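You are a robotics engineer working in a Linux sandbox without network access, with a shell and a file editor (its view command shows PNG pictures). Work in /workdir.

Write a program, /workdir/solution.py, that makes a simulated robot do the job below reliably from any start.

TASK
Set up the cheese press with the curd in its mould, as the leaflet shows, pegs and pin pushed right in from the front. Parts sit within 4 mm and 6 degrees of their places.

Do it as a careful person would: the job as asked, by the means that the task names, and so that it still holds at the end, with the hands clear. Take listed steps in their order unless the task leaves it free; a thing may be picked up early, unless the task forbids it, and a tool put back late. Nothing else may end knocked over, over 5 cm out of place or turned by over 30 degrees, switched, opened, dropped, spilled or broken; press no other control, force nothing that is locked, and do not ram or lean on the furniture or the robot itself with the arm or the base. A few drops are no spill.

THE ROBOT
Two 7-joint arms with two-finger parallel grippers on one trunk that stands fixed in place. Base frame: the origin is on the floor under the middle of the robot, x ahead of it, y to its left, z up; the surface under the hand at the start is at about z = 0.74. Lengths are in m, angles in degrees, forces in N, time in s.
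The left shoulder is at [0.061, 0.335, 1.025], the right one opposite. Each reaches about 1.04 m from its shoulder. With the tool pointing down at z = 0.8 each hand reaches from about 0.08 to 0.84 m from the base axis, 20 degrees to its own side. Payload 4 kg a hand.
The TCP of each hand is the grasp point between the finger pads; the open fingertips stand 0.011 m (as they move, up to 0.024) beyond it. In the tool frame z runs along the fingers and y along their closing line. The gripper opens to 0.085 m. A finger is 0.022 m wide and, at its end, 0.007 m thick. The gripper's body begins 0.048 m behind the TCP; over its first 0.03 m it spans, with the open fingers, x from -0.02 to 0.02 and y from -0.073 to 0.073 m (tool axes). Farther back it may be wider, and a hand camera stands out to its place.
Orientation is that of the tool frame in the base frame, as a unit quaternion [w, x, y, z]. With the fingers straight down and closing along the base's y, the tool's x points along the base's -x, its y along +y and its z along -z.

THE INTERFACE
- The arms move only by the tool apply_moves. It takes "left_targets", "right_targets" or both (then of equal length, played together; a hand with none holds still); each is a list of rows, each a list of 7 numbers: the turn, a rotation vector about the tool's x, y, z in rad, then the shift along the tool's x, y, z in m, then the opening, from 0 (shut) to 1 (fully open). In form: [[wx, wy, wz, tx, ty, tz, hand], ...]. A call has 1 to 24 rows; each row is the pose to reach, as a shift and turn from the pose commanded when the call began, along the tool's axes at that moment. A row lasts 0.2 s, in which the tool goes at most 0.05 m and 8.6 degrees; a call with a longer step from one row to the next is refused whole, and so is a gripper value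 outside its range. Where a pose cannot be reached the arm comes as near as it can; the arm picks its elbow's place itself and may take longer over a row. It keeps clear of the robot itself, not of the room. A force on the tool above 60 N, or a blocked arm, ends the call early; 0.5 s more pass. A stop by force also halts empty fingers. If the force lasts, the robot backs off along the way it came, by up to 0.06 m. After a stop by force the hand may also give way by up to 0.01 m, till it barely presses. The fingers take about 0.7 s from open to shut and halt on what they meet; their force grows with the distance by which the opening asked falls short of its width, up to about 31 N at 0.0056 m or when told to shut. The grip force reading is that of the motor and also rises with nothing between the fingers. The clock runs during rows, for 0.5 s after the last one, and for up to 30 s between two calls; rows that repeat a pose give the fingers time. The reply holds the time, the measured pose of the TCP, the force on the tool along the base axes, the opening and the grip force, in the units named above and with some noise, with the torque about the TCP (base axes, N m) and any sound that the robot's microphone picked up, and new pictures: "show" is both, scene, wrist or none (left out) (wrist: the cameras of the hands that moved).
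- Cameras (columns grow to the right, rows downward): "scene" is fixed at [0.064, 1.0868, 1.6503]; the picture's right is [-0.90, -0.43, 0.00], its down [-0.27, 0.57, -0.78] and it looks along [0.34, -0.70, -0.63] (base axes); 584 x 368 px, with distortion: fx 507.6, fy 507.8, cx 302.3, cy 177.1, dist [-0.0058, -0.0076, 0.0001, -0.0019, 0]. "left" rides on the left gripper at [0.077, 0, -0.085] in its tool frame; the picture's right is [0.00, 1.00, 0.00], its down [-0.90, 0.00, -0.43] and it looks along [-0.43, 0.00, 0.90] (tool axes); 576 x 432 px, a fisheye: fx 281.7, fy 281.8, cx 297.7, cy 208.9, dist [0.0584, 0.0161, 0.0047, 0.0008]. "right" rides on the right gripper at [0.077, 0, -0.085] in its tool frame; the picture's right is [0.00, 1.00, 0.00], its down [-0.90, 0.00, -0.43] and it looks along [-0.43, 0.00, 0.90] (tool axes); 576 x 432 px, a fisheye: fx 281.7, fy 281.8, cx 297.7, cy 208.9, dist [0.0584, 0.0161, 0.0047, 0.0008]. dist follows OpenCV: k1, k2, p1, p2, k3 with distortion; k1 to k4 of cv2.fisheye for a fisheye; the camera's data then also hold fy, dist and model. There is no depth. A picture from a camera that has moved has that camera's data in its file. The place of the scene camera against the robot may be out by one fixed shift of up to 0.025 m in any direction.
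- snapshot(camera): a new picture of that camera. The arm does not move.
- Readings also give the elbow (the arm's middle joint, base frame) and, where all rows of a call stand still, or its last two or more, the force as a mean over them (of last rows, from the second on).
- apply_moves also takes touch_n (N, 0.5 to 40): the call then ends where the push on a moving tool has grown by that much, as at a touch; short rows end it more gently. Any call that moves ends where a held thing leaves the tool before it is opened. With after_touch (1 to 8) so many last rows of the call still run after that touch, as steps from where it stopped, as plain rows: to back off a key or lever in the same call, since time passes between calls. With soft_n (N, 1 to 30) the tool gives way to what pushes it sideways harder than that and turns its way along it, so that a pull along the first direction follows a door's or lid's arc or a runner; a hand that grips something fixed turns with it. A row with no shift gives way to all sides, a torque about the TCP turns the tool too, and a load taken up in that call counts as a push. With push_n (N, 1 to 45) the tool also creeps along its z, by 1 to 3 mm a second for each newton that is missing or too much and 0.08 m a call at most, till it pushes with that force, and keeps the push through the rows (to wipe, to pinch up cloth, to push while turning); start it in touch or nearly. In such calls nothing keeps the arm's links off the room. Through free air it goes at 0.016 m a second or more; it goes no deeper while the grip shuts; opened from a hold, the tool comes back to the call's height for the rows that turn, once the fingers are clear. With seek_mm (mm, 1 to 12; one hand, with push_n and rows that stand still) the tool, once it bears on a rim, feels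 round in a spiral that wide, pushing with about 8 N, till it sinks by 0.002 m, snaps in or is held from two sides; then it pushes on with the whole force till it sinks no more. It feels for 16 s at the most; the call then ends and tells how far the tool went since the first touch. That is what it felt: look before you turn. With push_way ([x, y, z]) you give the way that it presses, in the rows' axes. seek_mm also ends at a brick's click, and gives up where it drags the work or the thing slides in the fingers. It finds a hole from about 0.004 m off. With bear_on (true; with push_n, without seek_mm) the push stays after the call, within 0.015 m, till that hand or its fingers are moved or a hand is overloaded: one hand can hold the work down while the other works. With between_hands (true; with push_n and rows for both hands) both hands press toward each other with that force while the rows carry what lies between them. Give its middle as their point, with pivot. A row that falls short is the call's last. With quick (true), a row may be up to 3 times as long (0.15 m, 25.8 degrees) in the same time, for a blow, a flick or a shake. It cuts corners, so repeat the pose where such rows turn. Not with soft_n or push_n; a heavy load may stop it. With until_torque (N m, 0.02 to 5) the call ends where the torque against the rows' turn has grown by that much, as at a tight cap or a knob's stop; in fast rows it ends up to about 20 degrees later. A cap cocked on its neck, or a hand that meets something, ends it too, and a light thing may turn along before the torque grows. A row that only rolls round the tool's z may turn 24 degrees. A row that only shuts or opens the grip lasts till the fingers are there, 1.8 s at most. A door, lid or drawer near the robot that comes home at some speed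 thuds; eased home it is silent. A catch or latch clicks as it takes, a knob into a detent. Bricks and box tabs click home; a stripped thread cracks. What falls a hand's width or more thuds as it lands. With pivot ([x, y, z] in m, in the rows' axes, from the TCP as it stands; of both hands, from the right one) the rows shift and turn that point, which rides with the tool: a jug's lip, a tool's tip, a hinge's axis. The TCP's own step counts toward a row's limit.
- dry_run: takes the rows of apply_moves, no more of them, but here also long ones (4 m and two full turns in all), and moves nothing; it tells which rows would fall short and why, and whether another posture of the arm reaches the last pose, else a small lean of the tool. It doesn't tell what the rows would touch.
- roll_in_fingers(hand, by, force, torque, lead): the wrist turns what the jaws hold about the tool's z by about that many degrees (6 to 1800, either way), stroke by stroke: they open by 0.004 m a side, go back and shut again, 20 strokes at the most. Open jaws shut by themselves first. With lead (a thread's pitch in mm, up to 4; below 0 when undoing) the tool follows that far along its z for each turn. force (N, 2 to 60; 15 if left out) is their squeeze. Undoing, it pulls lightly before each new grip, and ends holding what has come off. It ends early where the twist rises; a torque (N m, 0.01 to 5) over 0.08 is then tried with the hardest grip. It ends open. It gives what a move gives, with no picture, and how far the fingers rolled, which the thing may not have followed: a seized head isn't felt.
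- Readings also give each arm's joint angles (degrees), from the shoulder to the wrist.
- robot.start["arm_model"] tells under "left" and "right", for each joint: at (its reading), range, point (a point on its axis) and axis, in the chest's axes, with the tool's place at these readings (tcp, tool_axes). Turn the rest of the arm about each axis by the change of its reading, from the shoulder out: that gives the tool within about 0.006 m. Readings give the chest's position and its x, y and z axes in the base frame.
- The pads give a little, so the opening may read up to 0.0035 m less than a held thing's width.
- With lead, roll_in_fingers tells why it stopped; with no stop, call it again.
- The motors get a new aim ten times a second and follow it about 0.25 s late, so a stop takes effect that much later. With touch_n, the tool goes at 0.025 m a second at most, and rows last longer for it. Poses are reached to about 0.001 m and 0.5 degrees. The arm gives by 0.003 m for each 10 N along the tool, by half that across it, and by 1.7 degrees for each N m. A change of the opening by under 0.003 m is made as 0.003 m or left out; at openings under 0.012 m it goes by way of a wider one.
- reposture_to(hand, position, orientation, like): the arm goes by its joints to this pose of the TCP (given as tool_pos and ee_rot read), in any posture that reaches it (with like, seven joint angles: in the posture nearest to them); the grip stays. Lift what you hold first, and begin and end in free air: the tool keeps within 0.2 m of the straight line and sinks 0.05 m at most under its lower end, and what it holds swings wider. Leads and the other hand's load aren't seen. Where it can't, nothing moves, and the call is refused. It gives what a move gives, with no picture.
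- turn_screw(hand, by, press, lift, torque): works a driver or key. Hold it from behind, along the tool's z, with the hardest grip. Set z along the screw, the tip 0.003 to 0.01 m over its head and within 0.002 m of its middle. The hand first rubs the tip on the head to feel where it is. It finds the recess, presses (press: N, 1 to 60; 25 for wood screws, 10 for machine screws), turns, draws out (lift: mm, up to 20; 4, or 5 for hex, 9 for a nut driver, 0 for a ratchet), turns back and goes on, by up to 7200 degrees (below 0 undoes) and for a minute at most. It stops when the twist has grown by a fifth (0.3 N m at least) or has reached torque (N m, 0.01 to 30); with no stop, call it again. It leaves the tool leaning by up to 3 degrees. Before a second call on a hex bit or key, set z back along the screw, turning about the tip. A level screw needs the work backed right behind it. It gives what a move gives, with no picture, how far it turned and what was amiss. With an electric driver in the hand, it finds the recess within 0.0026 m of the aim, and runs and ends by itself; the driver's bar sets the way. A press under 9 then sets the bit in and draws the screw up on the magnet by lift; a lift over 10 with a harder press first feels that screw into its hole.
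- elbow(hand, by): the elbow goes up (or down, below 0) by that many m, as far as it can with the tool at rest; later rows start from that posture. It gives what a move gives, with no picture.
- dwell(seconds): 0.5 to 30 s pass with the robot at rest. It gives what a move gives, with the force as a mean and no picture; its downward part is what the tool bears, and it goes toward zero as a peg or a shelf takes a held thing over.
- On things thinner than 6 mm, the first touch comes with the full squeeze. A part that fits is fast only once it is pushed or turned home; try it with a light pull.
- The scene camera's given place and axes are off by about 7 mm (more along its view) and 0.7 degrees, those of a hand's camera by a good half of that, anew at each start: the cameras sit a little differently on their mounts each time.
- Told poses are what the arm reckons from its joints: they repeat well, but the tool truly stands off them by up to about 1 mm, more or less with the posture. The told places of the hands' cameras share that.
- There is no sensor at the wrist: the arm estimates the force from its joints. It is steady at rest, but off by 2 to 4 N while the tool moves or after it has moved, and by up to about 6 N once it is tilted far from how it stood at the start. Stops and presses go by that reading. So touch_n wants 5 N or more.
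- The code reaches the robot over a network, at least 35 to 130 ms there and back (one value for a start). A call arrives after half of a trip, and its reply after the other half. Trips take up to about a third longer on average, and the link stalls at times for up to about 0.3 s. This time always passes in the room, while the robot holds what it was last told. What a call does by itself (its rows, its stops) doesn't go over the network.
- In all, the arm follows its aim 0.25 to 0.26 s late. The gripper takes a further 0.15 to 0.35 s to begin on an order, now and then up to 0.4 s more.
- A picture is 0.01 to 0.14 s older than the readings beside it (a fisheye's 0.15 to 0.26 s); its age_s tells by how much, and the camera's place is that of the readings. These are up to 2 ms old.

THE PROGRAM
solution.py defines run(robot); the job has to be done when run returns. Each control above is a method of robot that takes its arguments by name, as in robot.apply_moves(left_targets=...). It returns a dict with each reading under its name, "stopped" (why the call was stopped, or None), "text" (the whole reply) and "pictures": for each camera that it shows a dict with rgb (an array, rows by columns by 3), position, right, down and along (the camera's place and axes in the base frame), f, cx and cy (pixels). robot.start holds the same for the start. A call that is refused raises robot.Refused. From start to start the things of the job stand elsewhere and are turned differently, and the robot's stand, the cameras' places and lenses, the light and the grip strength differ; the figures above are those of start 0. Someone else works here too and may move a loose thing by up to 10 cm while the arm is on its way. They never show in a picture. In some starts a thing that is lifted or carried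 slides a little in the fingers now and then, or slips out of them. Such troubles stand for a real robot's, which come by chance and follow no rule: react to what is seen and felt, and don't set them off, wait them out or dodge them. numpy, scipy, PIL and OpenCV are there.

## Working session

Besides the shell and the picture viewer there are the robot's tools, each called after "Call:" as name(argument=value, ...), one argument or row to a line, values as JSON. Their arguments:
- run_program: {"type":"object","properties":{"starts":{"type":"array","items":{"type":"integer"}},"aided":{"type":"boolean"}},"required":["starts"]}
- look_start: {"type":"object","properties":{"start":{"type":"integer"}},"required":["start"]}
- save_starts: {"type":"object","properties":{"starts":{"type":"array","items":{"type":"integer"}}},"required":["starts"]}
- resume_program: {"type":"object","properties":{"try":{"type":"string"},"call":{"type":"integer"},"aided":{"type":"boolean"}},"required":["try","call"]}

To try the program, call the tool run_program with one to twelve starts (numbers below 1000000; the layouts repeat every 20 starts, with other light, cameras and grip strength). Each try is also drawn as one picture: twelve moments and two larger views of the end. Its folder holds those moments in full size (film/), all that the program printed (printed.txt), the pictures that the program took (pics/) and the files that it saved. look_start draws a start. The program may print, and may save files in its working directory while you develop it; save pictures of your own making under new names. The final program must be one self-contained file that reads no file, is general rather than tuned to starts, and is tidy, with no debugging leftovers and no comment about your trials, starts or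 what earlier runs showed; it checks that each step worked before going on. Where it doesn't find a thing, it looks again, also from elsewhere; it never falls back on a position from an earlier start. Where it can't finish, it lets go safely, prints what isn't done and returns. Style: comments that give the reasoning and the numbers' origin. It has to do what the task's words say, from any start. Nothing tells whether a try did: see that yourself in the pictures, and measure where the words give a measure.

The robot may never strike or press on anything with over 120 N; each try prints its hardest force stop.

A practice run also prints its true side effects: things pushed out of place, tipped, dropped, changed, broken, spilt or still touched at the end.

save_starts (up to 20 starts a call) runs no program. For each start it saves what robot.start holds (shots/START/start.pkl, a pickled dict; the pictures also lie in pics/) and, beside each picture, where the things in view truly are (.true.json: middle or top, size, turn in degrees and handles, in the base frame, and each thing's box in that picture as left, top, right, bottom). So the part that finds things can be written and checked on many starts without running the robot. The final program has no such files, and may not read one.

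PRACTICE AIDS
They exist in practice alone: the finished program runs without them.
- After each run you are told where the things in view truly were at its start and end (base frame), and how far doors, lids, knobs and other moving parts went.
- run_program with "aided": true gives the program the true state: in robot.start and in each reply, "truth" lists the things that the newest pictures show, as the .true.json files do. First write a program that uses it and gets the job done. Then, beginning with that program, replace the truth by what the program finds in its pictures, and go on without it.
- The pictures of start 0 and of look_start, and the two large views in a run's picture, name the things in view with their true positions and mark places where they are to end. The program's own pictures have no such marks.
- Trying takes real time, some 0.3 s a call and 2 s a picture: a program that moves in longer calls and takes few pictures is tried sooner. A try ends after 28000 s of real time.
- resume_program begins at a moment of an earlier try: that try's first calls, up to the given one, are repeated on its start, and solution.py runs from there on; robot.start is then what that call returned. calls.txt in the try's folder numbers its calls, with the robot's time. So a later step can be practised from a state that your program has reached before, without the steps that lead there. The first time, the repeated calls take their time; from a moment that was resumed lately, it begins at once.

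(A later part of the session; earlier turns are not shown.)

```bash
cd /workdir; cat src/a_geom.py src/b_parts.py
```

```text
import itertools
from contextlib import contextmanager, nullcontext, suppress
from functools import cached_property, lru_cache

import cv2
import numpy as np
from scipy.spatial import cKDTree
from scipy.spatial.transform import Rotation

MM = 0.001
HANDS = ("left", "right")
UP = np.array([0.0, 0.0, 1.0])
TABLE_Z = 0.74


# ---------------------------------------------------------------- poses (4 x 4 matrices)

def shift(x=0.0, y=0.0, z=0.0):
    T = np.eye(4)
    T[:3, 3] = x, y, z
    return T


def at(x=0.0, y=0.0, z=0.0):
    """A shift in mm."""
    return shift(x * MM, y * MM, z * MM)


def moved(T, vector):
    return shift(*vector) @ T


def spin(vector):
    T = np.eye(4)
    T[:3, :3] = cv2.Rodrigues(np.array(vector, float))[0]
    return T


def turn(axis, degrees):
    return spin(np.radians(degrees) * np.eye(3)["xyz".index(axis)])


def inv(T):
    out = np.eye(4)
    out[:3, :3] = T[:3, :3].T
    out[:3, 3] = -T[:3, :3].T @ T[:3, 3]
    return out


def carry(T, points):
    return np.asarray(points, float) @ T[:3, :3].T + T[:3, 3]


def twist(T):
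    """Shift and rotation vector of a pose, as six numbers."""
    return np.r_[T[:3, 3], Rotation.from_matrix(T[:3, :3]).as_rotvec()]


def untwist(six):
    return shift(*six[:3]) @ spin(six[3:])


def gap(A, B):
    """Distance (m) and angle (degrees) between two poses."""
    six = twist(inv(A) @ B)
    return length(six[:3]), np.degrees(length(six[3:]))


def heading(vector):
    return np.degrees(np.arctan2(vector[1], vector[0]))


def dot(a, b):
    return np.einsum("...i,...i", a, b)


def length(v):
    return np.sqrt(dot(v, v))


def angle_between(a, b):
    return np.degrees(np.arccos(np.clip(dot(unit(a), unit(b)), -1, 1)))


def unit(v):
    return v / np.maximum(length(v), 1e-12)[..., None]


def within(points, low, high):
    return np.logical_and.reduce([(points[..., k] > low[k]) & (points[..., k] < high[k]) for k in range(len(low))])


# ---------------------------------------------------------------- solids, given in mm

class Box:
    """A block with edges rounded by `bevel`; `T` turns it out of the part's axes."""

    def __init__(self, x, y, z, foot=True, bevel=0.0, T=np.eye(4)):
        self.lo, self.hi = np.sort(np.array([x, y, z], float), axis=1).T * MM
        self.foot, self.bevel, self.T, self.back = foot, bevel * MM, T, inv(T)
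        self.corners = carry(T, list(itertools.product(*zip(self.lo, self.hi))))

    @cached_property
    def edges(self):
        """Edge samples, their tangents, and the normals of the two faces that meet there."""
        found, axes = [], np.eye(3)
        for along in range(3):
            a, b = (along + 1) % 3, (along + 2) % 3
            for s, t in itertools.product((-1, 1), repeat=2):
                middle = (self.lo + self.hi + (s * axes[a] + t * axes[b]) * (self.hi - self.lo)) / 2
                half = axes[along] * (self.hi - self.lo) / 2
                # Where wood stands on wood, the crease shows only as a soft shadow.
                if self.foot or middle[2] > self.lo[2] + 0.1 * MM:
                    points, tangents = segment(middle - half, middle + half)
                    found.append((points, tangents, 0 * points + s * axes[a], 0 * points + t * axes[b]))
        return [np.vstack(column) for column in zip(*found)]

    def outline(self, eye):
        points, tangents, one, two = self.edges
        # A rounded edge shows where the line of sight grazes it, or else at its middle.
        a, b = [((carry(self.back, eye) - points) * normal).sum(axis=1, keepdims=True) for normal in (one, two)]
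        outward = unit(np.where(a * b < 0, abs(b) * one + abs(a) * two, one + two))
        return carry(self.T, points + self.bevel * (outward - one - two)), tangents @ self.T[:3, :3].T

    def skin(self, spacing):
        ticks = [np.linspace(a, b, int((b - a) / spacing) + 2) for a, b in zip(self.lo, self.hi)]
        points = np.stack(np.meshgrid(*ticks), axis=-1).reshape(-1, 3)
        return carry(self.T, points[((points == self.lo) | (points == self.hi)).any(axis=1)])

    def hit(self, eye, rays):
        """The share of each ray after which it enters the solid; inf where it misses."""
        eye, rays = carry(self.back, eye), self.back[:3, :3] @ rays.T + 1e-12
        inset = 0.3 * self.bevel                       # keeps the corners inside the rounding
        a, b = (self.lo + inset - eye)[:, None] / rays, (self.hi - inset - eye)[:, None] / rays
        near, far = np.minimum(a, b).max(axis=0), np.maximum(a, b).min(axis=0)
        return np.where((near < far) & (far > 0), near, np.inf)

    def distance(self, points):
        points = carry(self.back, points)
        return length(np.maximum(np.maximum(self.lo - points, points - self.hi), 0))


class Lathe:
    """A turned solid. A profile point is (radius, height), plus 0 if no edge shows there."""

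    def __init__(self, profile, at=(0, 0, 0), axis="z", squash=1.0):
        aligned = {"x": turn("y", 90), "y": turn("x", -90), "z": np.eye(4)}[axis]
        self.T = shift(*np.array(at) * MM) @ aligned @ np.diag([1, squash, 1, 1])
        self.back = np.linalg.inv(self.T)
        self.profile = np.array([p[:2] for p in profile], float) * MM
        self.rims = [circle(p[0] * MM, p[1] * MM) for p in profile if p[0] > 0 and len(p) == 2]
        self.corners = carry(self.T, np.vstack([circle(r, z, 16)[0] for r, z in self.profile]))

    def outline(self, eye):
        eye = carry(self.back, eye)
        found = list(self.rims)
        for (r0, z0), (r1, z1) in zip(self.profile, self.profile[1:]):
            if z1 - z0 > 2.5 * MM:                     # an outer wall: add its two grazing lines
                cosine = (r0 + (r1 - r0) / (z1 - z0) * (eye[2] - z0)) / max(np.hypot(*eye[:2]), 1e-9)
                for side in (-1, 1) if abs(cosine) < 1 else ():
                    a = np.arctan2(eye[1], eye[0]) + side * np.arccos(cosine)
                    out = np.array([np.cos(a), np.sin(a), 0])
                    found.append(segment(out * r0 + UP * z0, out * r1 + UP * z1))
        points, tangents = joined(found)
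        return carry(self.T, points), tangents @ self.T[:3, :3].T

    def skin(self, spacing):
        rings = [circle(r, z, int(2 * np.pi * r / spacing) + 1)[0]
                 for a, b in zip(self.profile, self.profile[1:])
                 for r, z in np.linspace(a, b, int(length(b - a) / spacing) + 2)]
        return carry(self.T, np.vstack(rings))

    def hit(self, eye, rays):
        o, d = carry(self.back, eye), rays @ self.back[:3, :3].T
        best = np.full(len(d), np.inf)
        with np.errstate(all="ignore"):
            for (r0, z0), (r1, z1) in zip(self.profile, self.profile[1:]):
                if abs(z1 - z0) < 1e-6:
                    t = (z0 - o[2]) / d[:, 2]
                    r = np.hypot(o[0] + t * d[:, 0], o[1] + t * d[:, 1])
                    best = np.where((t > 0) & (t < best) & ((r - r0) * (r - r1) < 0), t, best)
                    continue
                slope = (r1 - r0) / (z1 - z0)
                r = r0 + slope * (o[2] - z0)
                a = d[:, 0] ** 2 + d[:, 1] ** 2 - (slope * d[:, 2]) ** 2
                b = o[0] * d[:, 0] + o[1] * d[:, 1] - r * slope * d[:, 2]
                root = np.sqrt(b * b - a * (o[0] ** 2 + o[1] ** 2 - r * r))
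                for t in ((-b - root) / a, (-b + root) / a):
                    z = o[2] + t * d[:, 2]
                    best = np.where((t > 0) & (t < best) & ((z - z0) * (z - z1) < 0), t, best)
        return best

    def distance(self, points):
        q = carry(self.back, points)
        q = np.c_[np.hypot(q[:, 0], q[:, 1]), q[:, 2]][:, None]
        a, b = self.profile[:-1], self.profile[1:]
        share = np.clip(((q - a) * (b - a)).sum(-1) / np.maximum(((b - a) ** 2).sum(-1), 1e-12), 0, 1)
        nearest = length(q - a - share[..., None] * (b - a)).min(axis=1)
        with np.errstate(all="ignore"):
            r = a[:, 0] + (q[..., 1] - a[:, 1]) * (b - a)[:, 0] / (b - a)[:, 1]
        crossings = (((a[:, 1] > q[..., 1]) != (b[:, 1] > q[..., 1])) & (r > q[..., 0])).sum(axis=1)
        return np.where(crossings % 2, 0, nearest)


def joined(edges):
    """Several runs of edge samples (points, tangents) as one."""
    return tuple(np.vstack([np.zeros((0, 3))] + [edge[k] for edge in edges]) for k in (0, 1))


def segment(a, b):
    """Edge samples: about one per 2 mm on short edges, sparser on long ones, none in the corners."""
    n = int(min(length(b - a) / (2 * MM), 2.5 * np.sqrt(length(b - a) / MM)))
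    share = (np.arange(n)[:, None] + 1) / (n + 1)
    return a + share * (b - a), np.tile(unit(b - a), (n, 1))


def circle(radius, z, n=None):
    a = np.linspace(0, 2 * np.pi, n or int(np.clip(radius / MM * 2.5, 16, 72)), endpoint=False)
    return (np.c_[radius * np.cos(a), radius * np.sin(a), z + 0 * a],
            np.c_[-np.sin(a), np.cos(a), 0 * a])


def round_hole(radius, at, axis="z"):
    """The rim of a hole, as an edge drawn on a solid's face."""
    return Lathe([(radius, 0)], at, axis).outline(np.zeros(3))


def square_hole(half, at):
    corners = (np.array([(1, 1, 0), (-1, 1, 0), (-1, -1, 0), (1, -1, 0)]) * half + at) * MM
    return joined([segment(corners[k - 1], corners[k]) for k in range(4)])


class Shape:
    """Solids, plus edges that are only drawn on their faces."""

    def __init__(self, solids, marks=()):
        self.solids, self.marks = solids, list(marks)
        self.corners = np.vstack([s.corners for s in solids])
        self.lo, self.hi = self.corners.min(axis=0), self.corners.max(axis=0)
        self.middle = (self.lo + self.hi) / 2
        self.radius = length(self.corners - self.middle).max() + MM

    @cached_property
    def skin(self):
        return np.vstack([s.skin(max(4 * MM, self.radius / 45)) for s in self.solids])

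    def outline(self, eye):
        return joined([s.outline(eye) for s in self.solids] + self.marks)

    def hit(self, eye, rays):
        near = length(self.middle - eye) ** 2 - (unit(rays) @ (self.middle - eye)) ** 2 < self.radius ** 2
        share = np.full(len(rays), np.inf)
        if near.any():
            rays = rays[near]
            share[near] = np.min([s.hit(eye, rays) for s in self.solids], axis=0)
        return share

    def hides(self, eye, points):
        rays = points - eye
        return self.hit(eye, rays) < 1 - 0.6 * MM / length(rays)

    def distances(self, points, limit):
        """The distance of each point from the shape, up to `limit`."""
        near, result = within(points, self.lo - limit, self.hi + limit), np.full(len(points), limit)
        if near.any():
            result[near] = np.min([s.distance(points[near]) for s in self.solids], axis=0).clip(0, limit)
        return result


# ---------------------------------------------------------------- the hand

DOWN = turn("y", 180)                          # fingers straight down, camera toward the robot
MOUNT = shift(0.077, 0, -0.085) @ turn("y", -25.5) @ turn("z", 90)    # the camera in the tool frame
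OPEN = 85.0                                    # mm
PAD = 11.0                                     # half a finger's width, mm


def tip_reach(width):
    """How far the fingertips stand beyond the TCP (mm): they swing on links of 57.5 mm."""
    return 10.8 + np.sqrt(57.5 ** 2 - (37 - (OPEN - width) / 2) ** 2) - 44


def link(start, end, half_width, half_thickness):
    """A bar of the finger linkage between two points (y, z) of the tool frame."""
    dy, dz = np.subtract(end, start)
    T = shift(0, *np.array(start) * MM) @ turn("x", np.degrees(np.arctan2(dz, dy)))
    return Box((-half_width, half_width), (-3, np.hypot(dy, dz) + 3), (-half_thickness, half_thickness), T=T)


@lru_cache(maxsize=None)
def hand_shapes(width, grown=0.0):
    """The fingertips and the rest of the hand at an opening (mm), as measured in pictures of
    one hand taken by the other. A `grown` hand is the one that its own camera sees."""
    y, tip, g = width / 2, tip_reach(width), grown
    knuckle = np.interp(width, (0, OPEN), (55, 62)), np.interp(width, (0, OPEN), (-62, -88))
    tips, rest = [], [Box((-19 - g, 19 + g), (-20, 20), (-100, -47 + g)),         # palm
                      Box((-19, 19), (-40, 40), (-100, -65))]
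    if not grown:
        rest += [Lathe([(0, -360), (52, -360), (52, -260), (39, -150), (38, -97), (0, -97)]),    # wrist
                 Box((-55, -30), (-19, 19), (-121, -80)),                         # cable housing
                 Box((35, 81), (-47, 47), (-160, -134)),                          # the arm's sensor head
                 Box((38, 99), (-16, 16), (-122, -80))]                           # camera and bracket
    for s in (-1, 1):
        tips += [Box((-PAD - g, PAD + g), (s * (y - g / 2), s * (y + 7 + g)), (tip - 38, tip + g)),
                 Box((-8 - g, 8 + g), (s * (y + 6), s * (y + 11.5 + g)), (tip - 38, tip - 7 + g))]
        rest += [Box((-14 - g, 14 + g), (s * (y + 2 - g), s * (y + 32 + g)), (tip - 52, tip - 37 + g)),
                 link((s * (y + 25), tip - 46), (s * knuckle[0], knuckle[1]), 14 + g, 7 + g),
                 link((s * knuckle[0], knuckle[1]), (s * 30, -84), 14, 7),
                 link((s * (y + 8), tip - 45), (s * 13, -76), 19.5 + g, 6.5 + g)]
    return Shape(tips), Shape(rest)


# The open finger pads: a target for the camera that is fixed in the tool frame.
PADS = Shape([Box((-10.9, 10.9), (s * 42.57, s * 49.15), (-26.3, 10.9)) for s in (-1, 1)])


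class Grasp:
    """The hand's pose in a part's frame (or in `base`), closing along its y.

    The point (x, z) lies on the pads' middle line, `depth` from their tips (all in mm). With
    `lean` the wrist moves toward -x; the camera is on the -x side, or with `flip` on the +x side."""

    def __init__(self, width, x, z, lean=0, flip=False, depth=0, base=np.eye(4), cost=0.0):
        self.T = base @ at(x, 0, z) @ turn("y", -lean) @ turn("z", 180 * flip) @ DOWN @ at(z=depth - tip_reach(width))
        self.width, self.opening, self.cost = width, min(width + 16, OPEN), cost


def top_grasp(width, x, z, lean=0, flip=False, base=np.eye(4), cost=0.0):
    """A grasp from above, with the fingertips' lowest corners at the height z."""
    return Grasp(width, x, z + PAD * abs(np.sin(np.radians(lean))), lean, flip, 0, base, cost + abs(lean) / 25)


def round_grasps(width, z):
    """Across an upright round part. A leaning pad is moved on, so that its low corner stays near the part."""
    return [top_grasp(width, 5 if lean else 0, z, lean, flip)
            for lean, flip in ((0, False), (18, False), (18, True), (35, True))]


def slanted_grasps(width, z, depth, leans=(45, 135), x=0, hiding=0):
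    """Grasps that serve both while a part stands and while it lies, to turn it from one to the other."""
    return [Grasp(width, x, z, lean, flip, depth, cost=2.5 + hiding * flip) for lean in leans for flip in (False, True)]


def makeshift(grasps):
    """Grasps that only serve to get a dropped part out of an awkward spot. The fingers open less for them."""
    for grasp in grasps:
        grasp.opening, grasp.cost = min(grasp.width + 8, OPEN), grasp.cost + 14
    return grasps


# ---------------------------------------------------------------- the press and its parts
# All sizes are in mm and were measured by fitting these shapes to close-up pictures.
# In the frame's axes x runs to the right (seen from the front), y to the back and z up
# from the table, with the origin under the middle of the base.

MID_X, MID_Y = -55.05, 32.65                   # the middle of the platform
POSTS = MID_X - 75, MID_X + 75                 # the tall post and the short one
BASE_Z, PLATFORM_Z, SHOULDER_Z, PEG_Z, PIN_Z = 18.8, 52.6, 159.5, 179.7, 221.9
SPIKE_X = 270.0                                # from the lever's pivot to the spike for the weights


def frame_shape():
    solids = [Box((-164.8, 164.8), (-97.35, 97.35), (0, BASE_Z), True, 1.6),
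              Box((MID_X - 57.7, MID_X + 57.7), (MID_Y - 58, MID_Y + 58), (BASE_Z, PLATFORM_Z), False, 0.5),
              Lathe([(28.75, BASE_Z, 0), (28.75, 24.7), (23.4, 24.7), (23.4, BASE_Z, 0)], (MID_X, -59.1, 0))]
    marks, cleat = [], ((PLATFORM_Z, 58.1), False, 0.75)
    for s, x, top, holes in ((-1, POSTS[0], 236, (PEG_Z, PIN_Z)), (1, POSTS[1], 208.7, (PEG_Z,))):
        # A post, its tenon, and the flat of the tenon's chamfered top.
        for half_x, half_y, z, bevel in ((13.15, 17, (BASE_Z, SHOULDER_Z), 2.4), (7, 7, (SHOULDER_Z, top - 4.4), 0.3),
                                         (4.1, 4.1, (top - 0.5, top), 0)):
            solids.append(Box((x - half_x, x + half_x), (MID_Y - half_y, MID_Y + half_y), z, False, bevel))
        solids.append(Box((MID_X + s * 50.35, MID_X + s * 57.2), (MID_Y - 30.15, MID_Y + 30.15), *cleat))
        for t in (-1, 1):
            solids.append(Box((MID_X + s * 20.5, MID_X + s * 44.55), (MID_Y + t * 50.35, MID_Y + t * 57.2), *cleat))
            marks += [round_hole(3.4, (x, MID_Y + t * 7, z), "y") for z in holes]
    return Shape(solids, marks)


def pot_shape(foot, rim, bore, height, floor, floor_z):
    return Shape([Lathe([(0, 0), (foot, 0), (rim, height), (bore, height), (floor, floor_z), (0, floor_z)])])


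def pan_shape():
    out, inner, wall = 48.8, 45.9, (3.2, 16)
    solids = [Box((-out, out), (-out, out), (0, 3.2)), Box((-out, out), (inner, out), wall, False)]
    for s in (-1, 1):
        solids += [Box((s * inner, s * out), (-out, out), wall, False),
                   Box((s * 6.8, s * out), (-out, -inner), wall, False),
                   Box((s * 6.8, s * 8.7), (-77.4, -out), (0, 8.8))]            # the spout's cheeks
        solids += [Lathe([(3, 3.2), (1.5, 9, 0), (0, 9)], (s * 29.2, t * 29.2, 0)) for t in (-1, 1)]
    return Shape(solids)


def curd_shape(width=53.2):
    """The curd is soft: the fingers flatten all of it to their opening."""
    return Shape([Lathe([(0, 0), (24, 0, 0), (26.6, 4.5), (26.6, 28, 0), (25.7, 32), (0, 33.5)], squash=width / 53.2)])


def peg_shape(head, half, bevel, radius, length):
    """Along x, with the origin where the shaft leaves the head."""
    return Shape([Box((-head, 0), (-half, half), (-half, half), True, bevel),
                  Lathe([(radius, 0, 0), (radius, length - 3.2, 0), (1.1, length), (0, length)], axis="x")])


SPIKE = Shape([Lathe([(0, 19.3), (14.9, 19.3), (14.9, 22.2), (3.2, 22.2, 0), (3.2, 60, 0), (1.5, 63.3), (0, 63.3)],
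                     (SPIKE_X, 0, 0))])


def lever_shape():
    """Along x, with the origin under the pivot."""
    solids = [Box((16.1, 292), (-7.55, 7.55), (0, 19.3), True, 0.3), *SPIKE.solids]
    solids += [Box((-12.9, 40), (s * 7.55, s * 13.6), (0, 19.3), True, 0.3) for s in (-1, 1)]
    return Shape(solids, [round_hole(3.5, (0, y, 10), "y") for y in (-13.6, -7.55, 7.55, 13.6)])


def weight_shape(radius, height):
    return Shape([Lathe([(4.1, 0, 0), (radius, 0), (radius, height), (4.1, height), (4.1, 0, 0)])])


class Kind:
    """What is known of a part beforehand.

    `seat` is its pose in the frame of the part it goes `on`; it gets there along `way` (in its
    own axes) from `travel` mm off. `alike` lists the turns that leave it the same, `rests` the ways
    in which it can lie on the table, the usual one first. At its seat the fingertips have to stay
    `rim` mm behind its origin. It is pushed up to `push` mm past its seat, to be sure that it is home.
    A part that fits tightly `binds` so many mm short of its seat, and has a `backing`: a face of the
    press, so many mm on, to squeeze it against. In its seat a part has the `play` given (mm, degrees)."""

    def __init__(self, name, shape, colour, on=None, seat=None, travel=0, grasps=(), alike=np.eye(4)[None],
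                 rests=(np.eye(4),), way=(0, 0, -1), rim=1.5, push=1.0, binds=0, backing=0, yaws=(0, 360),
                 play=(0.7, 0.7, 0.3, 0.2, 0.2, 0.5)):
        self.name, self.shape, self.colour, self.on, self.seat = name, shape, colour, on, seat
        self.travel, self.grasps, self.alike, self.way = travel, grasps, alike, np.array(way, float)
        self.rests = [shift(z=-carry(T, shape.corners)[:, 2].min()) @ T for T in rests]
        self.rim, self.push, self.binds, self.backing, self.yaws, self.play = rim, push, binds, backing, yaws, play
        self.round = alike is ROUND
        self.span = backing - shape.lo[0] / MM         # from the backing to the end of the head, once it is home

    def stands(self, T):
        """Whether a round part has its axis upright, so that its yaw means nothing."""
        return self.round and abs(T[2, 2]) > 0.99


def tipped(*angles):
    return [turn("y", a) for a in angles]


# Colours are ranges of lightness, redness, yellowness and contrast: see View.tints.
ANY, NEUTRAL = (-9, 9), (-0.05, 0.08)
WOOD = (-0.8, 0.6), (0.11, 0.28), (0.16, 0.4), ANY
BRASS = ANY, (0.06, 0.4), (0.38, 9), ANY
YELLOW = ANY, (0.08, 0.4), (0.6, 9), ANY
CREAM = (-0.35, 9), (-0.02, 0.115), (0.14, 0.4), ANY
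TAN = ANY, (0, 0.22), (0.14, 0.7), ANY         # cream in the liner's yellow light
BROWN = (-1.3, -0.25), (0.08, 0.4), (0.02, 0.32), ANY
BLUE = ANY, (-9, 0), (-9, -0.11), ANY
RED = ANY, (0.45, 9), ANY, ANY
GREEN = ANY, (-9, -0.08), (0.07, 9), ANY
BLACK = (-9, -0.45), NEUTRAL, NEUTRAL, ANY
WHITE = (0.1, 9), NEUTRAL, (-0.03, 0.11), (0.04, 9)    # unlike the wall, it has detail
STEEL = ANY, NEUTRAL, NEUTRAL, (0.06, 9)       # as grey as the table: only its edges show

ROUND = np.array([turn("z", a) for a in range(0, 360, 15)])
# A peg may be rolled by half of the 6 degrees allowed, which adds 15 mm to the arm's reach.
SQUARE = np.array([turn("x", a + roll) for a in range(0, 360, 90) for roll in (0, -3, 3)])
BOTH_WAYS = (False, True)

# The pads stay 2.5 mm behind the head's face, so that the head, not a finger, meets the wood.
PEG_GRASPS = [top_grasp(14, -2.5 - PAD * np.cos(np.radians(lean)), -5, lean, flip, cost=cost)
              for lean, flip, cost in ((0, False, 0.9), (15, False, 0), (30, False, 0),
                                       (30, True, 0.8), (45, True, 0.8), (60, True, 0.8), (0, True, 5), (15, True, 3))]
PEG_GRASPS += slanted_grasps(14, 3, 0, [-45, -25], x=-10)
# By the shaft, or from end to end: the peg is 55.5 mm long and the pin 58.7.
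PEG_GRASPS += makeshift([top_grasp(width, x, -4.5, 0, flip, base) for flip in BOTH_WAYS for width, x, base in (
    (6, 18, np.eye(4)), *((57, x, at(8.5) @ turn("z", 90)) for x in (-7, 0, 7)))] + slanted_grasps(6, 0, 7, [-90], 24))
PEG_SHAPE = peg_shape(19.7, 6.92, 1.4, 2.93, 35.8)

# A part that has been dropped may lie on its side, tipped by 90 degrees less its taper, or upside down.
FRAME = Kind("frame", frame_shape(), WOOD)
UPRIGHTS = Shape(FRAME.shape.solids[1:])       # the frame without its base
CUP = Kind("whey cup", pot_shape(21.8, 25.7, 22.7, 31, 19.5, 3.9), BLUE, "frame", at(MID_X, -59.1, 19.8), 14,
           round_grasps(51.5, 11) + slanted_grasps(50, 17, 8, [45]) + slanted_grasps(49, 12, 8, [135])
           + makeshift(slanted_grasps(49, 12, 8, (83, 180))), ROUND, tipped(0, 82.8, 180), rim=6.5)
# Too wide for the jaws, the pan is taken by its back wall, between the two cleats there.
PAN = Kind("drip pan", pan_shape(), STEEL, "frame", at(MID_X, MID_Y, 53.4), 13,
           [top_grasp(3, 0, 5, lean, flip, at(y=47.4)) for lean in (0, -18, 18) for flip in BOTH_WAYS])
MOULD = Kind("mould", pot_shape(34.7, 37.7, 34.2, 50, 31.4, 5), WHITE, "drip pan", at(z=4), 20,
             round_grasps(75.5, 30) + slanted_grasps(74, 25, 8) + makeshift(slanted_grasps(73, 20, 8, (87, 180))),
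             ROUND, tipped(0, 86.6, 180), rim=14)
# The fingers fit neither between liner and mould nor between curd and liner: they stop above the
# rim, and the part sinks the rest of the way.
LINER = Kind("liner", pot_shape(30.2, 33.9, 30.7, 58, 28.4, 3.5), YELLOW, "mould", at(z=4.3), 53,
             round_grasps(68, 44) + slanted_grasps(66, 29, 8) + makeshift(slanted_grasps(65, 24, 8, (86, 180))),
             ROUND, tipped(0, 86.4, 180), rim=47.7)
CURD = Kind("curd", curd_shape(), CREAM, "liner", at(z=4), 64,
            round_grasps(53, 9) + slanted_grasps(53, 19, 10, [45]) + makeshift(slanted_grasps(53, 17, 10, [90])),
            ROUND, tipped(0, 90), rim=57)
FOLLOWER = Kind("follower", Shape([Lathe([(0, 0), (27.85, 0), (27.85, 6.5), (13.2, 6.5, 0), (13.2, 33.1),
                                          (11.1, 33.1), (8.65, 28.7), (0, 28.7)])]), RED, "liner", at(z=38.2), 28,
                round_grasps(26, 16) + slanted_grasps(26, 24, 3, [75]) + slanted_grasps(55.5, 3, 8, [150])
                + makeshift(slanted_grasps(55.5, 3, 8, (119, 180))),
                ROUND, tipped(0, 30, 118.8, 180), rim=12, push=0.5)    # let go at 30 degrees, it falls flat
BAR = Kind("guide bar", Shape([Box((-96.7, 96.7), (-16.95, 16.95), (-8, 8))],
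                              [hole for z in (-8, 8) for hole in (round_hole(8.65, (0, 0, z)),
                                                                  square_hole(7.6, (-75, 0, z)),
                                                                  square_hole(7.6, (75, 0, z)))]), WOOD,
           "frame", at(MID_X, MID_Y, SHOULDER_Z + 8), 84,
           [top_grasp(34, 0, -5.5, lean) for lean in (0, -18, 18, -35)]
           + makeshift([top_grasp(34, x, -5.5) for x in (-60, 60)] + [top_grasp(16, 0, 9, base=turn("x", 90))]),
           np.array([turn("z", a) @ turn("x", b) for a in (0, 180) for b in (0, 180)]),
           [turn("x", a) for a in (0, 50, 90)], rim=-20)    # off its edge and let go at 50 degrees, it falls flat
# A peg is home when its head meets the guide bar's front.
PEGS = [Kind(name, PEG_SHAPE, BROWN, "frame", at(x, MID_Y - 17.2, PEG_Z) @ turn("z", 90), 34,
             PEG_GRASPS, SQUARE, tipped(0, -90), way=(1, 0, 0), rim=-15, binds=22.8, backing=34.2)
        for name, x in zip(("left peg", "right peg"), POSTS)]
# It stands on its head. Taken by the shaft it is laid down, and then taken up by the head,
# preferably so that the head doesn't hide the shaft from the camera.
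PLUNGER = Kind("plunger", Shape([Lathe([(0, 0), (6.6, 0), (8, 2.3, 0), (8, 69.4, 0), (14.95, 69.4), (14.95, 82),
                                        (0, 82)])]), WOOD, "guide bar", at(z=-38), 53,
               slanted_grasps(16, 45, 4, (125, 135, 145)) + slanted_grasps(30, 76, 7, (35, 45, 55), hiding=2.5)
               + makeshift(slanted_grasps(16, 20, 5, [90]) + slanted_grasps(16, 45, 5, [90])
                           + [top_grasp(12.6, 0, 10, 0, flip, at(z=75.7) @ turn("x", 90)) for flip in BOTH_WAYS]),
               ROUND, tipped(180, 84.2))
# Until it is pinned, the lever rests on the plunger and the short post, with its fork 2 mm high.
PINNED = at(POSTS[0], MID_Y, PIN_Z - 10) @ turn("y", 0.7)
BEAM = at(z=9.65)                              # the middle line of its beam
LEVER = Kind("lever", lever_shape(), WOOD, "frame", at(POSTS[0], MID_Y, PIN_Z - 8) @ turn("y", 1.9), 30,
             [top_grasp(15, 110, 3, lean, flip, cost=1.5 * flip) for lean in (0, -18, 18) for flip in BOTH_WAYS]
             + [top_grasp(15, 110, 3, -35)]
             + makeshift([top_grasp(width, x, -4.5, 0, flip, BEAM @ turn("x", roll)) for flip in BOTH_WAYS
                          for width, roll in ((15, 0), (19.3, -90), (19.3, 90), (15, 180)) for x in (75, 130, 190)]),
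             # It may lie on either side, or upside down on its spike. Let go at 125 degrees, it falls on its side.
             rests=[turn("x", a) for a in (0, -71, 71, -88, 88, -125, 125)] + [turn("y", -8.9) @ turn("x", 180)],
             rim=-20, push=0, play=(1.2, 0.25, 1, 0.3, 0.6, 0.5))
SPIKE_GRASPS = [Grasp(6.4, 0, 44, lean, flip, 7, at(SPIKE_X) @ turn("z", 90))
                for lean in (-60, -45, 45, 60) for flip in BOTH_WAYS]
PIN = Kind("pivot pin", peg_shape(20.3, 6.8, 1.0, 3.0, 38.4), BRASS, "lever", at(0, -13.9, 10) @ turn("z", 90), 46,
           PEG_GRASPS, SQUARE, tipped(0, -90), way=(1, 0, 0), rim=-15, binds=35.3, backing=27.5)
# The weights are let go just above their seats, since a push there would tip the press.
LARGE = Kind("large weight", weight_shape(23.6, 15.5), BLACK, "lever", at(SPIKE_X, 0, 22.3), 48,
             round_grasps(47.5, 2.5) + makeshift(slanted_grasps(47.5, 8, 5, (45, 90))), ROUND, tipped(0, 90), push=-1)
SMALL = Kind("small weight", weight_shape(16.6, 13.5), BRASS, "lever", at(SPIKE_X, 0, 38.3), 32,
             round_grasps(33.5, 2.5) + makeshift(slanted_grasps(33.5, 7, 5, (45, 90))), ROUND, tipped(0, 90), push=-1)
STEPS = [CUP, PAN, MOULD, LINER, CURD, FOLLOWER, BAR, *PEGS, PLUNGER, LEVER, PIN, LARGE, SMALL]

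# Things that are only in the way. The leaflet, an A3 sheet, faces the robot and leans back by 27 degrees.
SAUCER = Kind("saucer", Shape([Lathe([(0, 0), (30, 0, 0), (42.7, 8.5), (30, 4, 0), (0, 4)])]), GREEN, alike=ROUND)
LEAFLET = Kind("leaflet", Shape([Box((-210, 210), (0, 2), (0, 297), T=turn("x", -27))]), WHITE, yaws=(-130, -45))
```

```bash
cd /workdir; cat src/g_plan.py
```

```text
# ---------------------------------------------------------------- choosing hand and grasp
# Costs have no unit: 1 stands for a little strain, lean or crowding; inf means that it can't be done.

class Place:
    """Where a part is to go: its seat on another body or, with `on` None, a pose on the table."""

    def __init__(self, kind, on, T):
        self.kind, self.on, self.T = kind, on, T
        if on:
            self.own_way, self.travel, self.rim, self.push = kind.way, kind.travel * MM, kind.rim * MM, kind.push * MM
        else:
            heights = carry(T, kind.shape.corners)[:, 2]
            self.own_way, self.travel, self.push = -T[2, :3], np.ptp(heights) + 10 * MM, MM
            self.rim = TABLE_Z + MM - T[2, 3]
        self.standoff = self.travel + 12 * MM          # leaves room for a part that has slid in the fingers

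    @property
    def world(self):
        return self.on.world @ self.T if self.on else self.T

    @property
    def way(self):
        return self.world[:3, :3] @ self.own_way

    def tool(self, held, back):
        """The tool pose at which a held part is `back` short of its place."""
        return moved(self.world @ inv(held.T), -self.way * back)

    def short(self, held):
        """How far a held part is short of its place."""
        return (self.world - held.world)[:3, 3] @ self.way

    def across(self, offset):
        """A shift across the way in, given as two lengths in mm."""
        side = unit(np.cross(self.way, UP if abs(self.way[2]) < 0.5 else self.world[:3, 0]))
        return np.array(offset) * MM @ [side, np.cross(side, self.way)]

    def drop(self, in_part, width):
        """How far short of its place a part has to be let go, if the hand is at `in_part` on it."""
        return np.maximum(self.rim - lowest_tip(in_part, width, -self.own_way), 0)


def lowest_tip(T, width, up=UP):
    """For tool poses: the height of the fingertips' lowest corner along `up`."""
    x, y, z, tcp = np.moveaxis(up @ T[..., :3, :], -1, 0)
    return tcp + (tip_reach(width) * z - PAD * abs(x) - width / 2 * abs(y)) * MM


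def release_opening(width):
    return min(width + 9, OPEN)


def hover_height(body, T):
    """How far above a grasp the fingertips clear the part, with a good view of it."""
    skin = carry(body.world, body.shape.skin)
    top = skin[length(skin[:, :2] - T[:2, 3]) < 0.07, 2].max()
    return max(top - lowest_tip(T, OPEN) + 25 * MM, 45 * MM)


def easiest(arm, room, poses, back, opening, extra, limit):
    """The cost and the index of the easiest of several tool poses, if that is under `limit`.
    The hand comes from above to the pose shifted by `back`, then goes straight in."""
    strain = np.maximum(arm.strain(poses), arm.strain(shift(*back) @ poses))
    extra = extra + 4 * arm.failures(shift(*back) @ poses)
    turning = angle_between(poses[:, :3, 0], arm.aim[:3, 0])
    usable = (strain < 1) & (angle_between(poses[:, :3, 2], -UP) < 65)
    costs = np.where(usable, extra + 3 * strain ** 2 + turning / 500 + 6 * abs(poses[:, 2, 1]), np.inf)
    path = ([back * s for s in np.linspace(0, 1, int(length(back) / 0.018) + 2)]
            + [back + UP * h for h in (0.025, 0.05, 0.08, 0.12)])
    best = np.inf, None
    for k in np.argsort(costs):
        crowding = 0
        for offset in path:
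            if costs[k] + crowding >= limit:
                break
            space = room.round_hand(moved(poses[k], offset), opening)
            crowding = max(crowding, 2.5 * ((ROOMY - space) / (ROOMY - TIGHT)) ** 2 if space >= TIGHT else np.inf)
        if costs[k] + crowding < limit:
            best = limit, _ = costs[k] + crowding, k
    return best


def easiest_pick(arm, room, body, grasp, limit=np.inf):
    """The cost of a grasp, and which of the part's `alike` turns it is best made at."""
    poses = body.world @ body.kind.alike @ grasp.T
    lowest = lowest_tip(poses, grasp.width)
    back = UP * hover_height(body, poses[poses[:, 2, 2].argmin()])
    return easiest(arm, room, poses, back, grasp.opening, np.where(lowest > TABLE_Z + 0.8 * MM, 0, np.inf), limit)


def easiest_put(arm, room, place, in_part, width, limit=np.inf):
    """The same for putting a part that is held at `in_part`. A fall costs too."""
    in_part = place.kind.alike @ in_part
    drops = place.drop(in_part, width)
    poses = place.world @ in_part
    poses[:, :3, 3] -= np.outer(drops, place.way)
    needless = np.maximum(drops - max(place.rim - 9 * MM, 0), 0)
    back = -place.way * (place.standoff - drops[poses[:, 2, 2].argmin()])
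    return easiest(arm, room, poses, back, release_opening(width),
                   np.where(needless < 15 * MM, needless / (4 * MM), np.inf), limit)


ASIDE = PAD + 4.5      # mm: a pad this far off a peg's axis still meets its head, but not its tip


def clamp(kind, width, lean, flip, aside):
    """The tool pose, in the frame of a peg's seat, with one pad on the backing and the other `width`
    in front of it. `aside` moves the pads down and sideways, off the peg's axis."""
    base = at(kind.backing - width / 2) @ turn("z", 90)
    x, _, z = carry(turn("y", -lean), (-np.sign(lean) * aside, 0, 0))
    return Grasp(width, x, z, lean, flip, 9, base).T


def easiest_clamp(seat, width, room, arms):
    """The arm, lean and flip for squeezing a peg home from an opening of `width`."""
    kind = seat.kind

    def cost(arm, lean, flip, limit):
        poses = [(seat.world @ clamp(kind, w, lean, flip, aside), w) for aside, w in ((0, width), (ASIDE, kind.span))]
        return sum(easiest(arm, room, T[None], -0.05 * T[:3, 2], release_opening(w), 0, limit)[0] for T, w in poses)

    return cheapest([(abs(lean) / 25, arm, lean, flip) for lean in (20, -20, 35, -35, 50, -50)
                     for arm in arms for flip in BOTH_WAYS], cost)


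def holding_poses(helper, room, seat, pusher, pushing, spare=0):
    """Poses of the shut fingers on the frame's base, with their costs and the best first, for holding
    the press down while the other hand pushes a part to its seat and ends at the pose `pushing`.
    Poses that cost `spare` more than the best are of no interest."""
    frame, bones, found = seat.on.chain()[-1].world, pusher.bones(pushing), []
    room = Room([room.points[room.points[:, 2] > TABLE_Z + (BASE_Z + 2) * MM]])    # the base is meant to be touched
    room = room.with_hand(pushing, 25).with_hand(moved(pushing, -seat.way * seat.standoff), 25)
    line = carry(inv(frame), seat.world[:3, 3])[0] / MM
    stances = np.array([turn("z", yaw) @ top_grasp(0, 0, BASE_Z + 2, lean).T
                        for lean in (0, -20, 20, -35, 35) for yaw in range(0, 360, 30)])
    for y, x in itertools.product((-40, -72, 0), (90, 135, 45, 0, -110, -140)):
        poses = frame @ at(x, y) @ stances
        apart = length(helper.bones(poses)[:, :, None] - bones).min(axis=(1, 2))
        # Far from the line of the push the press would swivel. Held at y = -40 it stands a push
        # of 33 N and a pull of 19 N without tipping. The arms are 0.1 m thick.
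        extra = (((x - line) / 150) ** 2 + ((y + 40) / 30) ** 2 + angle_between(poses[:, :3, 2], -UP) / 25
                 + np.where(apart > 0.12, np.maximum(0.2 - apart, 0) / 0.03, np.inf))
        cost, k = easiest(helper, room, poses, UP * 0.03, 0, extra, found[0][0] + spare if found else np.inf)
        if k is not None:
            found = sorted([*found, (cost, poses[k])], key=lambda option: option[0])
    return found


def cheapest(options, extra, limit=np.inf):
    """The option (cost, ...) that costs least with extra(..., limit) added; `options` are sorted."""
    best = (np.inf,) + (None,) * (len(options[0]) - 1 if options else 1)
    for cost, *rest in options:
        if cost >= limit:
            break
        total = cost + extra(*rest, limit - cost)
        if total < limit:
            best, limit = (total, *rest), total
    return best


def rolling(T, grasp):
    """The tool poses that roll the lever from its side, at T, so far that it falls upright."""
    roll = np.degrees(np.arctan2(T[2, 1], T[2, 2]))
    return [T @ BEAM @ turn("x", -roll * share) @ inv(BEAM) @ grasp.T for share in np.linspace(0, 0.85, 16)]


def easiest_righting(body, room, arms):
    """The cost, the arm and the grasp for standing up a part that lies on its side."""
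    def cost(arm, grasp, limit):
        poses = rolling(body.world, grasp)[5::5] if body.kind is LEVER else []
        return (easiest_pick(arm, room, body, grasp, limit)[0]
                + max((easiest(arm, room, T[None], UP * 0.05, grasp.opening, 0, limit)[0] for T in poses), default=0))

    grasps = SPIKE_GRASPS if body.kind is LEVER else [grasp for grasp in body.kind.grasps if grasp.T[2, 2] < -0.2]
    return cheapest([(0, arm, grasp) for arm in arms for grasp in grasps], cost)


def table_places(body, room):
    """Ways to lay a part down clear of everything else, with a cost for not being upright."""
    kind = body.kind
    here = [] if body.parent else [carry(body.T, kind.shape.middle)[:2]]
    for spot, rest in itertools.product(here + room.spots, kind.rests):
        centred = moved(rest, carry(rest, kind.shape.middle) * (-1, -1, 0))
        for yaw in [0] if kind.stands(rest) else range(0, 360, 30):
            T = shift(*spot, TABLE_Z) @ turn("z", yaw) @ centred
            if (within(carry(T, kind.shape.corners), (0.27, -0.56), (0.74, 0.56)).all()
                    and room.gap(kind.shape, T, table=False) > 12 * MM):
                yield angle_between(rest[:3, 2], UP) / 30, Place(kind, None, T)


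RELAY = 3.0            # the cost of laying a part down on the way, to take it anew


def next_move(body, seat, room, arms):
    """The arm, the grasp and the place for a part's next move: to its seat if that can be done well,
    else to a place on the table from where it can."""
    def rated(cost):
        options = [(grasp.cost / 2 + cost(arm, grasp), arm, grasp) for arm in arms for grasp in body.kind.grasps]
        return sorted((o for o in options if o[0] < np.inf), key=lambda o: o[0])

    def seating(arm, grasp):
        cost, k = easiest_put(arm, room, seat, grasp.T, grasp.width)
        if body.kind.binds and k is not None:
            T = seat.world @ body.kind.alike[k] @ grasp.T
            # A hand that leans toward the post would meet it before the peg is home.
            holds = T[:3, 2] @ seat.way > -0.01 and holding_poses(arms[arm is arms[0]], room, seat, arm, T)
            return cost + holds[0][0] if holds else np.inf
        return cost

    picks, puts = rated(lambda arm, grasp: easiest_pick(arm, room, body, grasp)[0]), rated(seating)
    if not picks or not puts:
        raise NoWay(f"no hand can get at the {body.kind.name}" + ("'s place" if picks else ""))
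    put_costs = {(arm, grasp): cost for cost, arm, grasp in puts}
    best = *cheapest(picks, lambda arm, grasp, _: put_costs.get((arm, grasp), np.inf)), seat
    least = picks[0][0] + RELAY + puts[0][0]
    for tipping, place in table_places(body, room) if best[0] > least + 0.5 else ():
        laid, spare = Body(body.shape, place.T, None, body.kind), best[0] - RELAY
        onward = cheapest(puts, lambda arm, grasp, limit: easiest_pick(arm, room, laid, grasp, limit)[0],
                          spare - picks[0][0])[0]
        # A part that has tipped over may need several relays. Then it will do to lay it so that it
        # can be stood up from there or, failing that, to bring it nearer to upright.
        if tipping and min(onward, spare - picks[0][0]) > 40:
            onward = 40 + easiest_righting(laid, room, arms)[0]
        if tipping < angle_between(body.world[:3, 2], UP) / 30 - 1:
            onward = min(onward, 60 + tipping)
        cost, arm, grasp = cheapest(
            picks, lambda arm, grasp, limit: easiest_put(arm, room, place, grasp.T, grasp.width, limit)[0],
            spare - onward if onward < np.inf else 0)
        if arm:
            best = cost + RELAY + onward, arm, grasp, place
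        if best[0] < least + 0.5:
            break
    if best[1] is None:
        raise NoWay(f"no hand can take the {body.kind.name} to its place")
    return best[1:]
```

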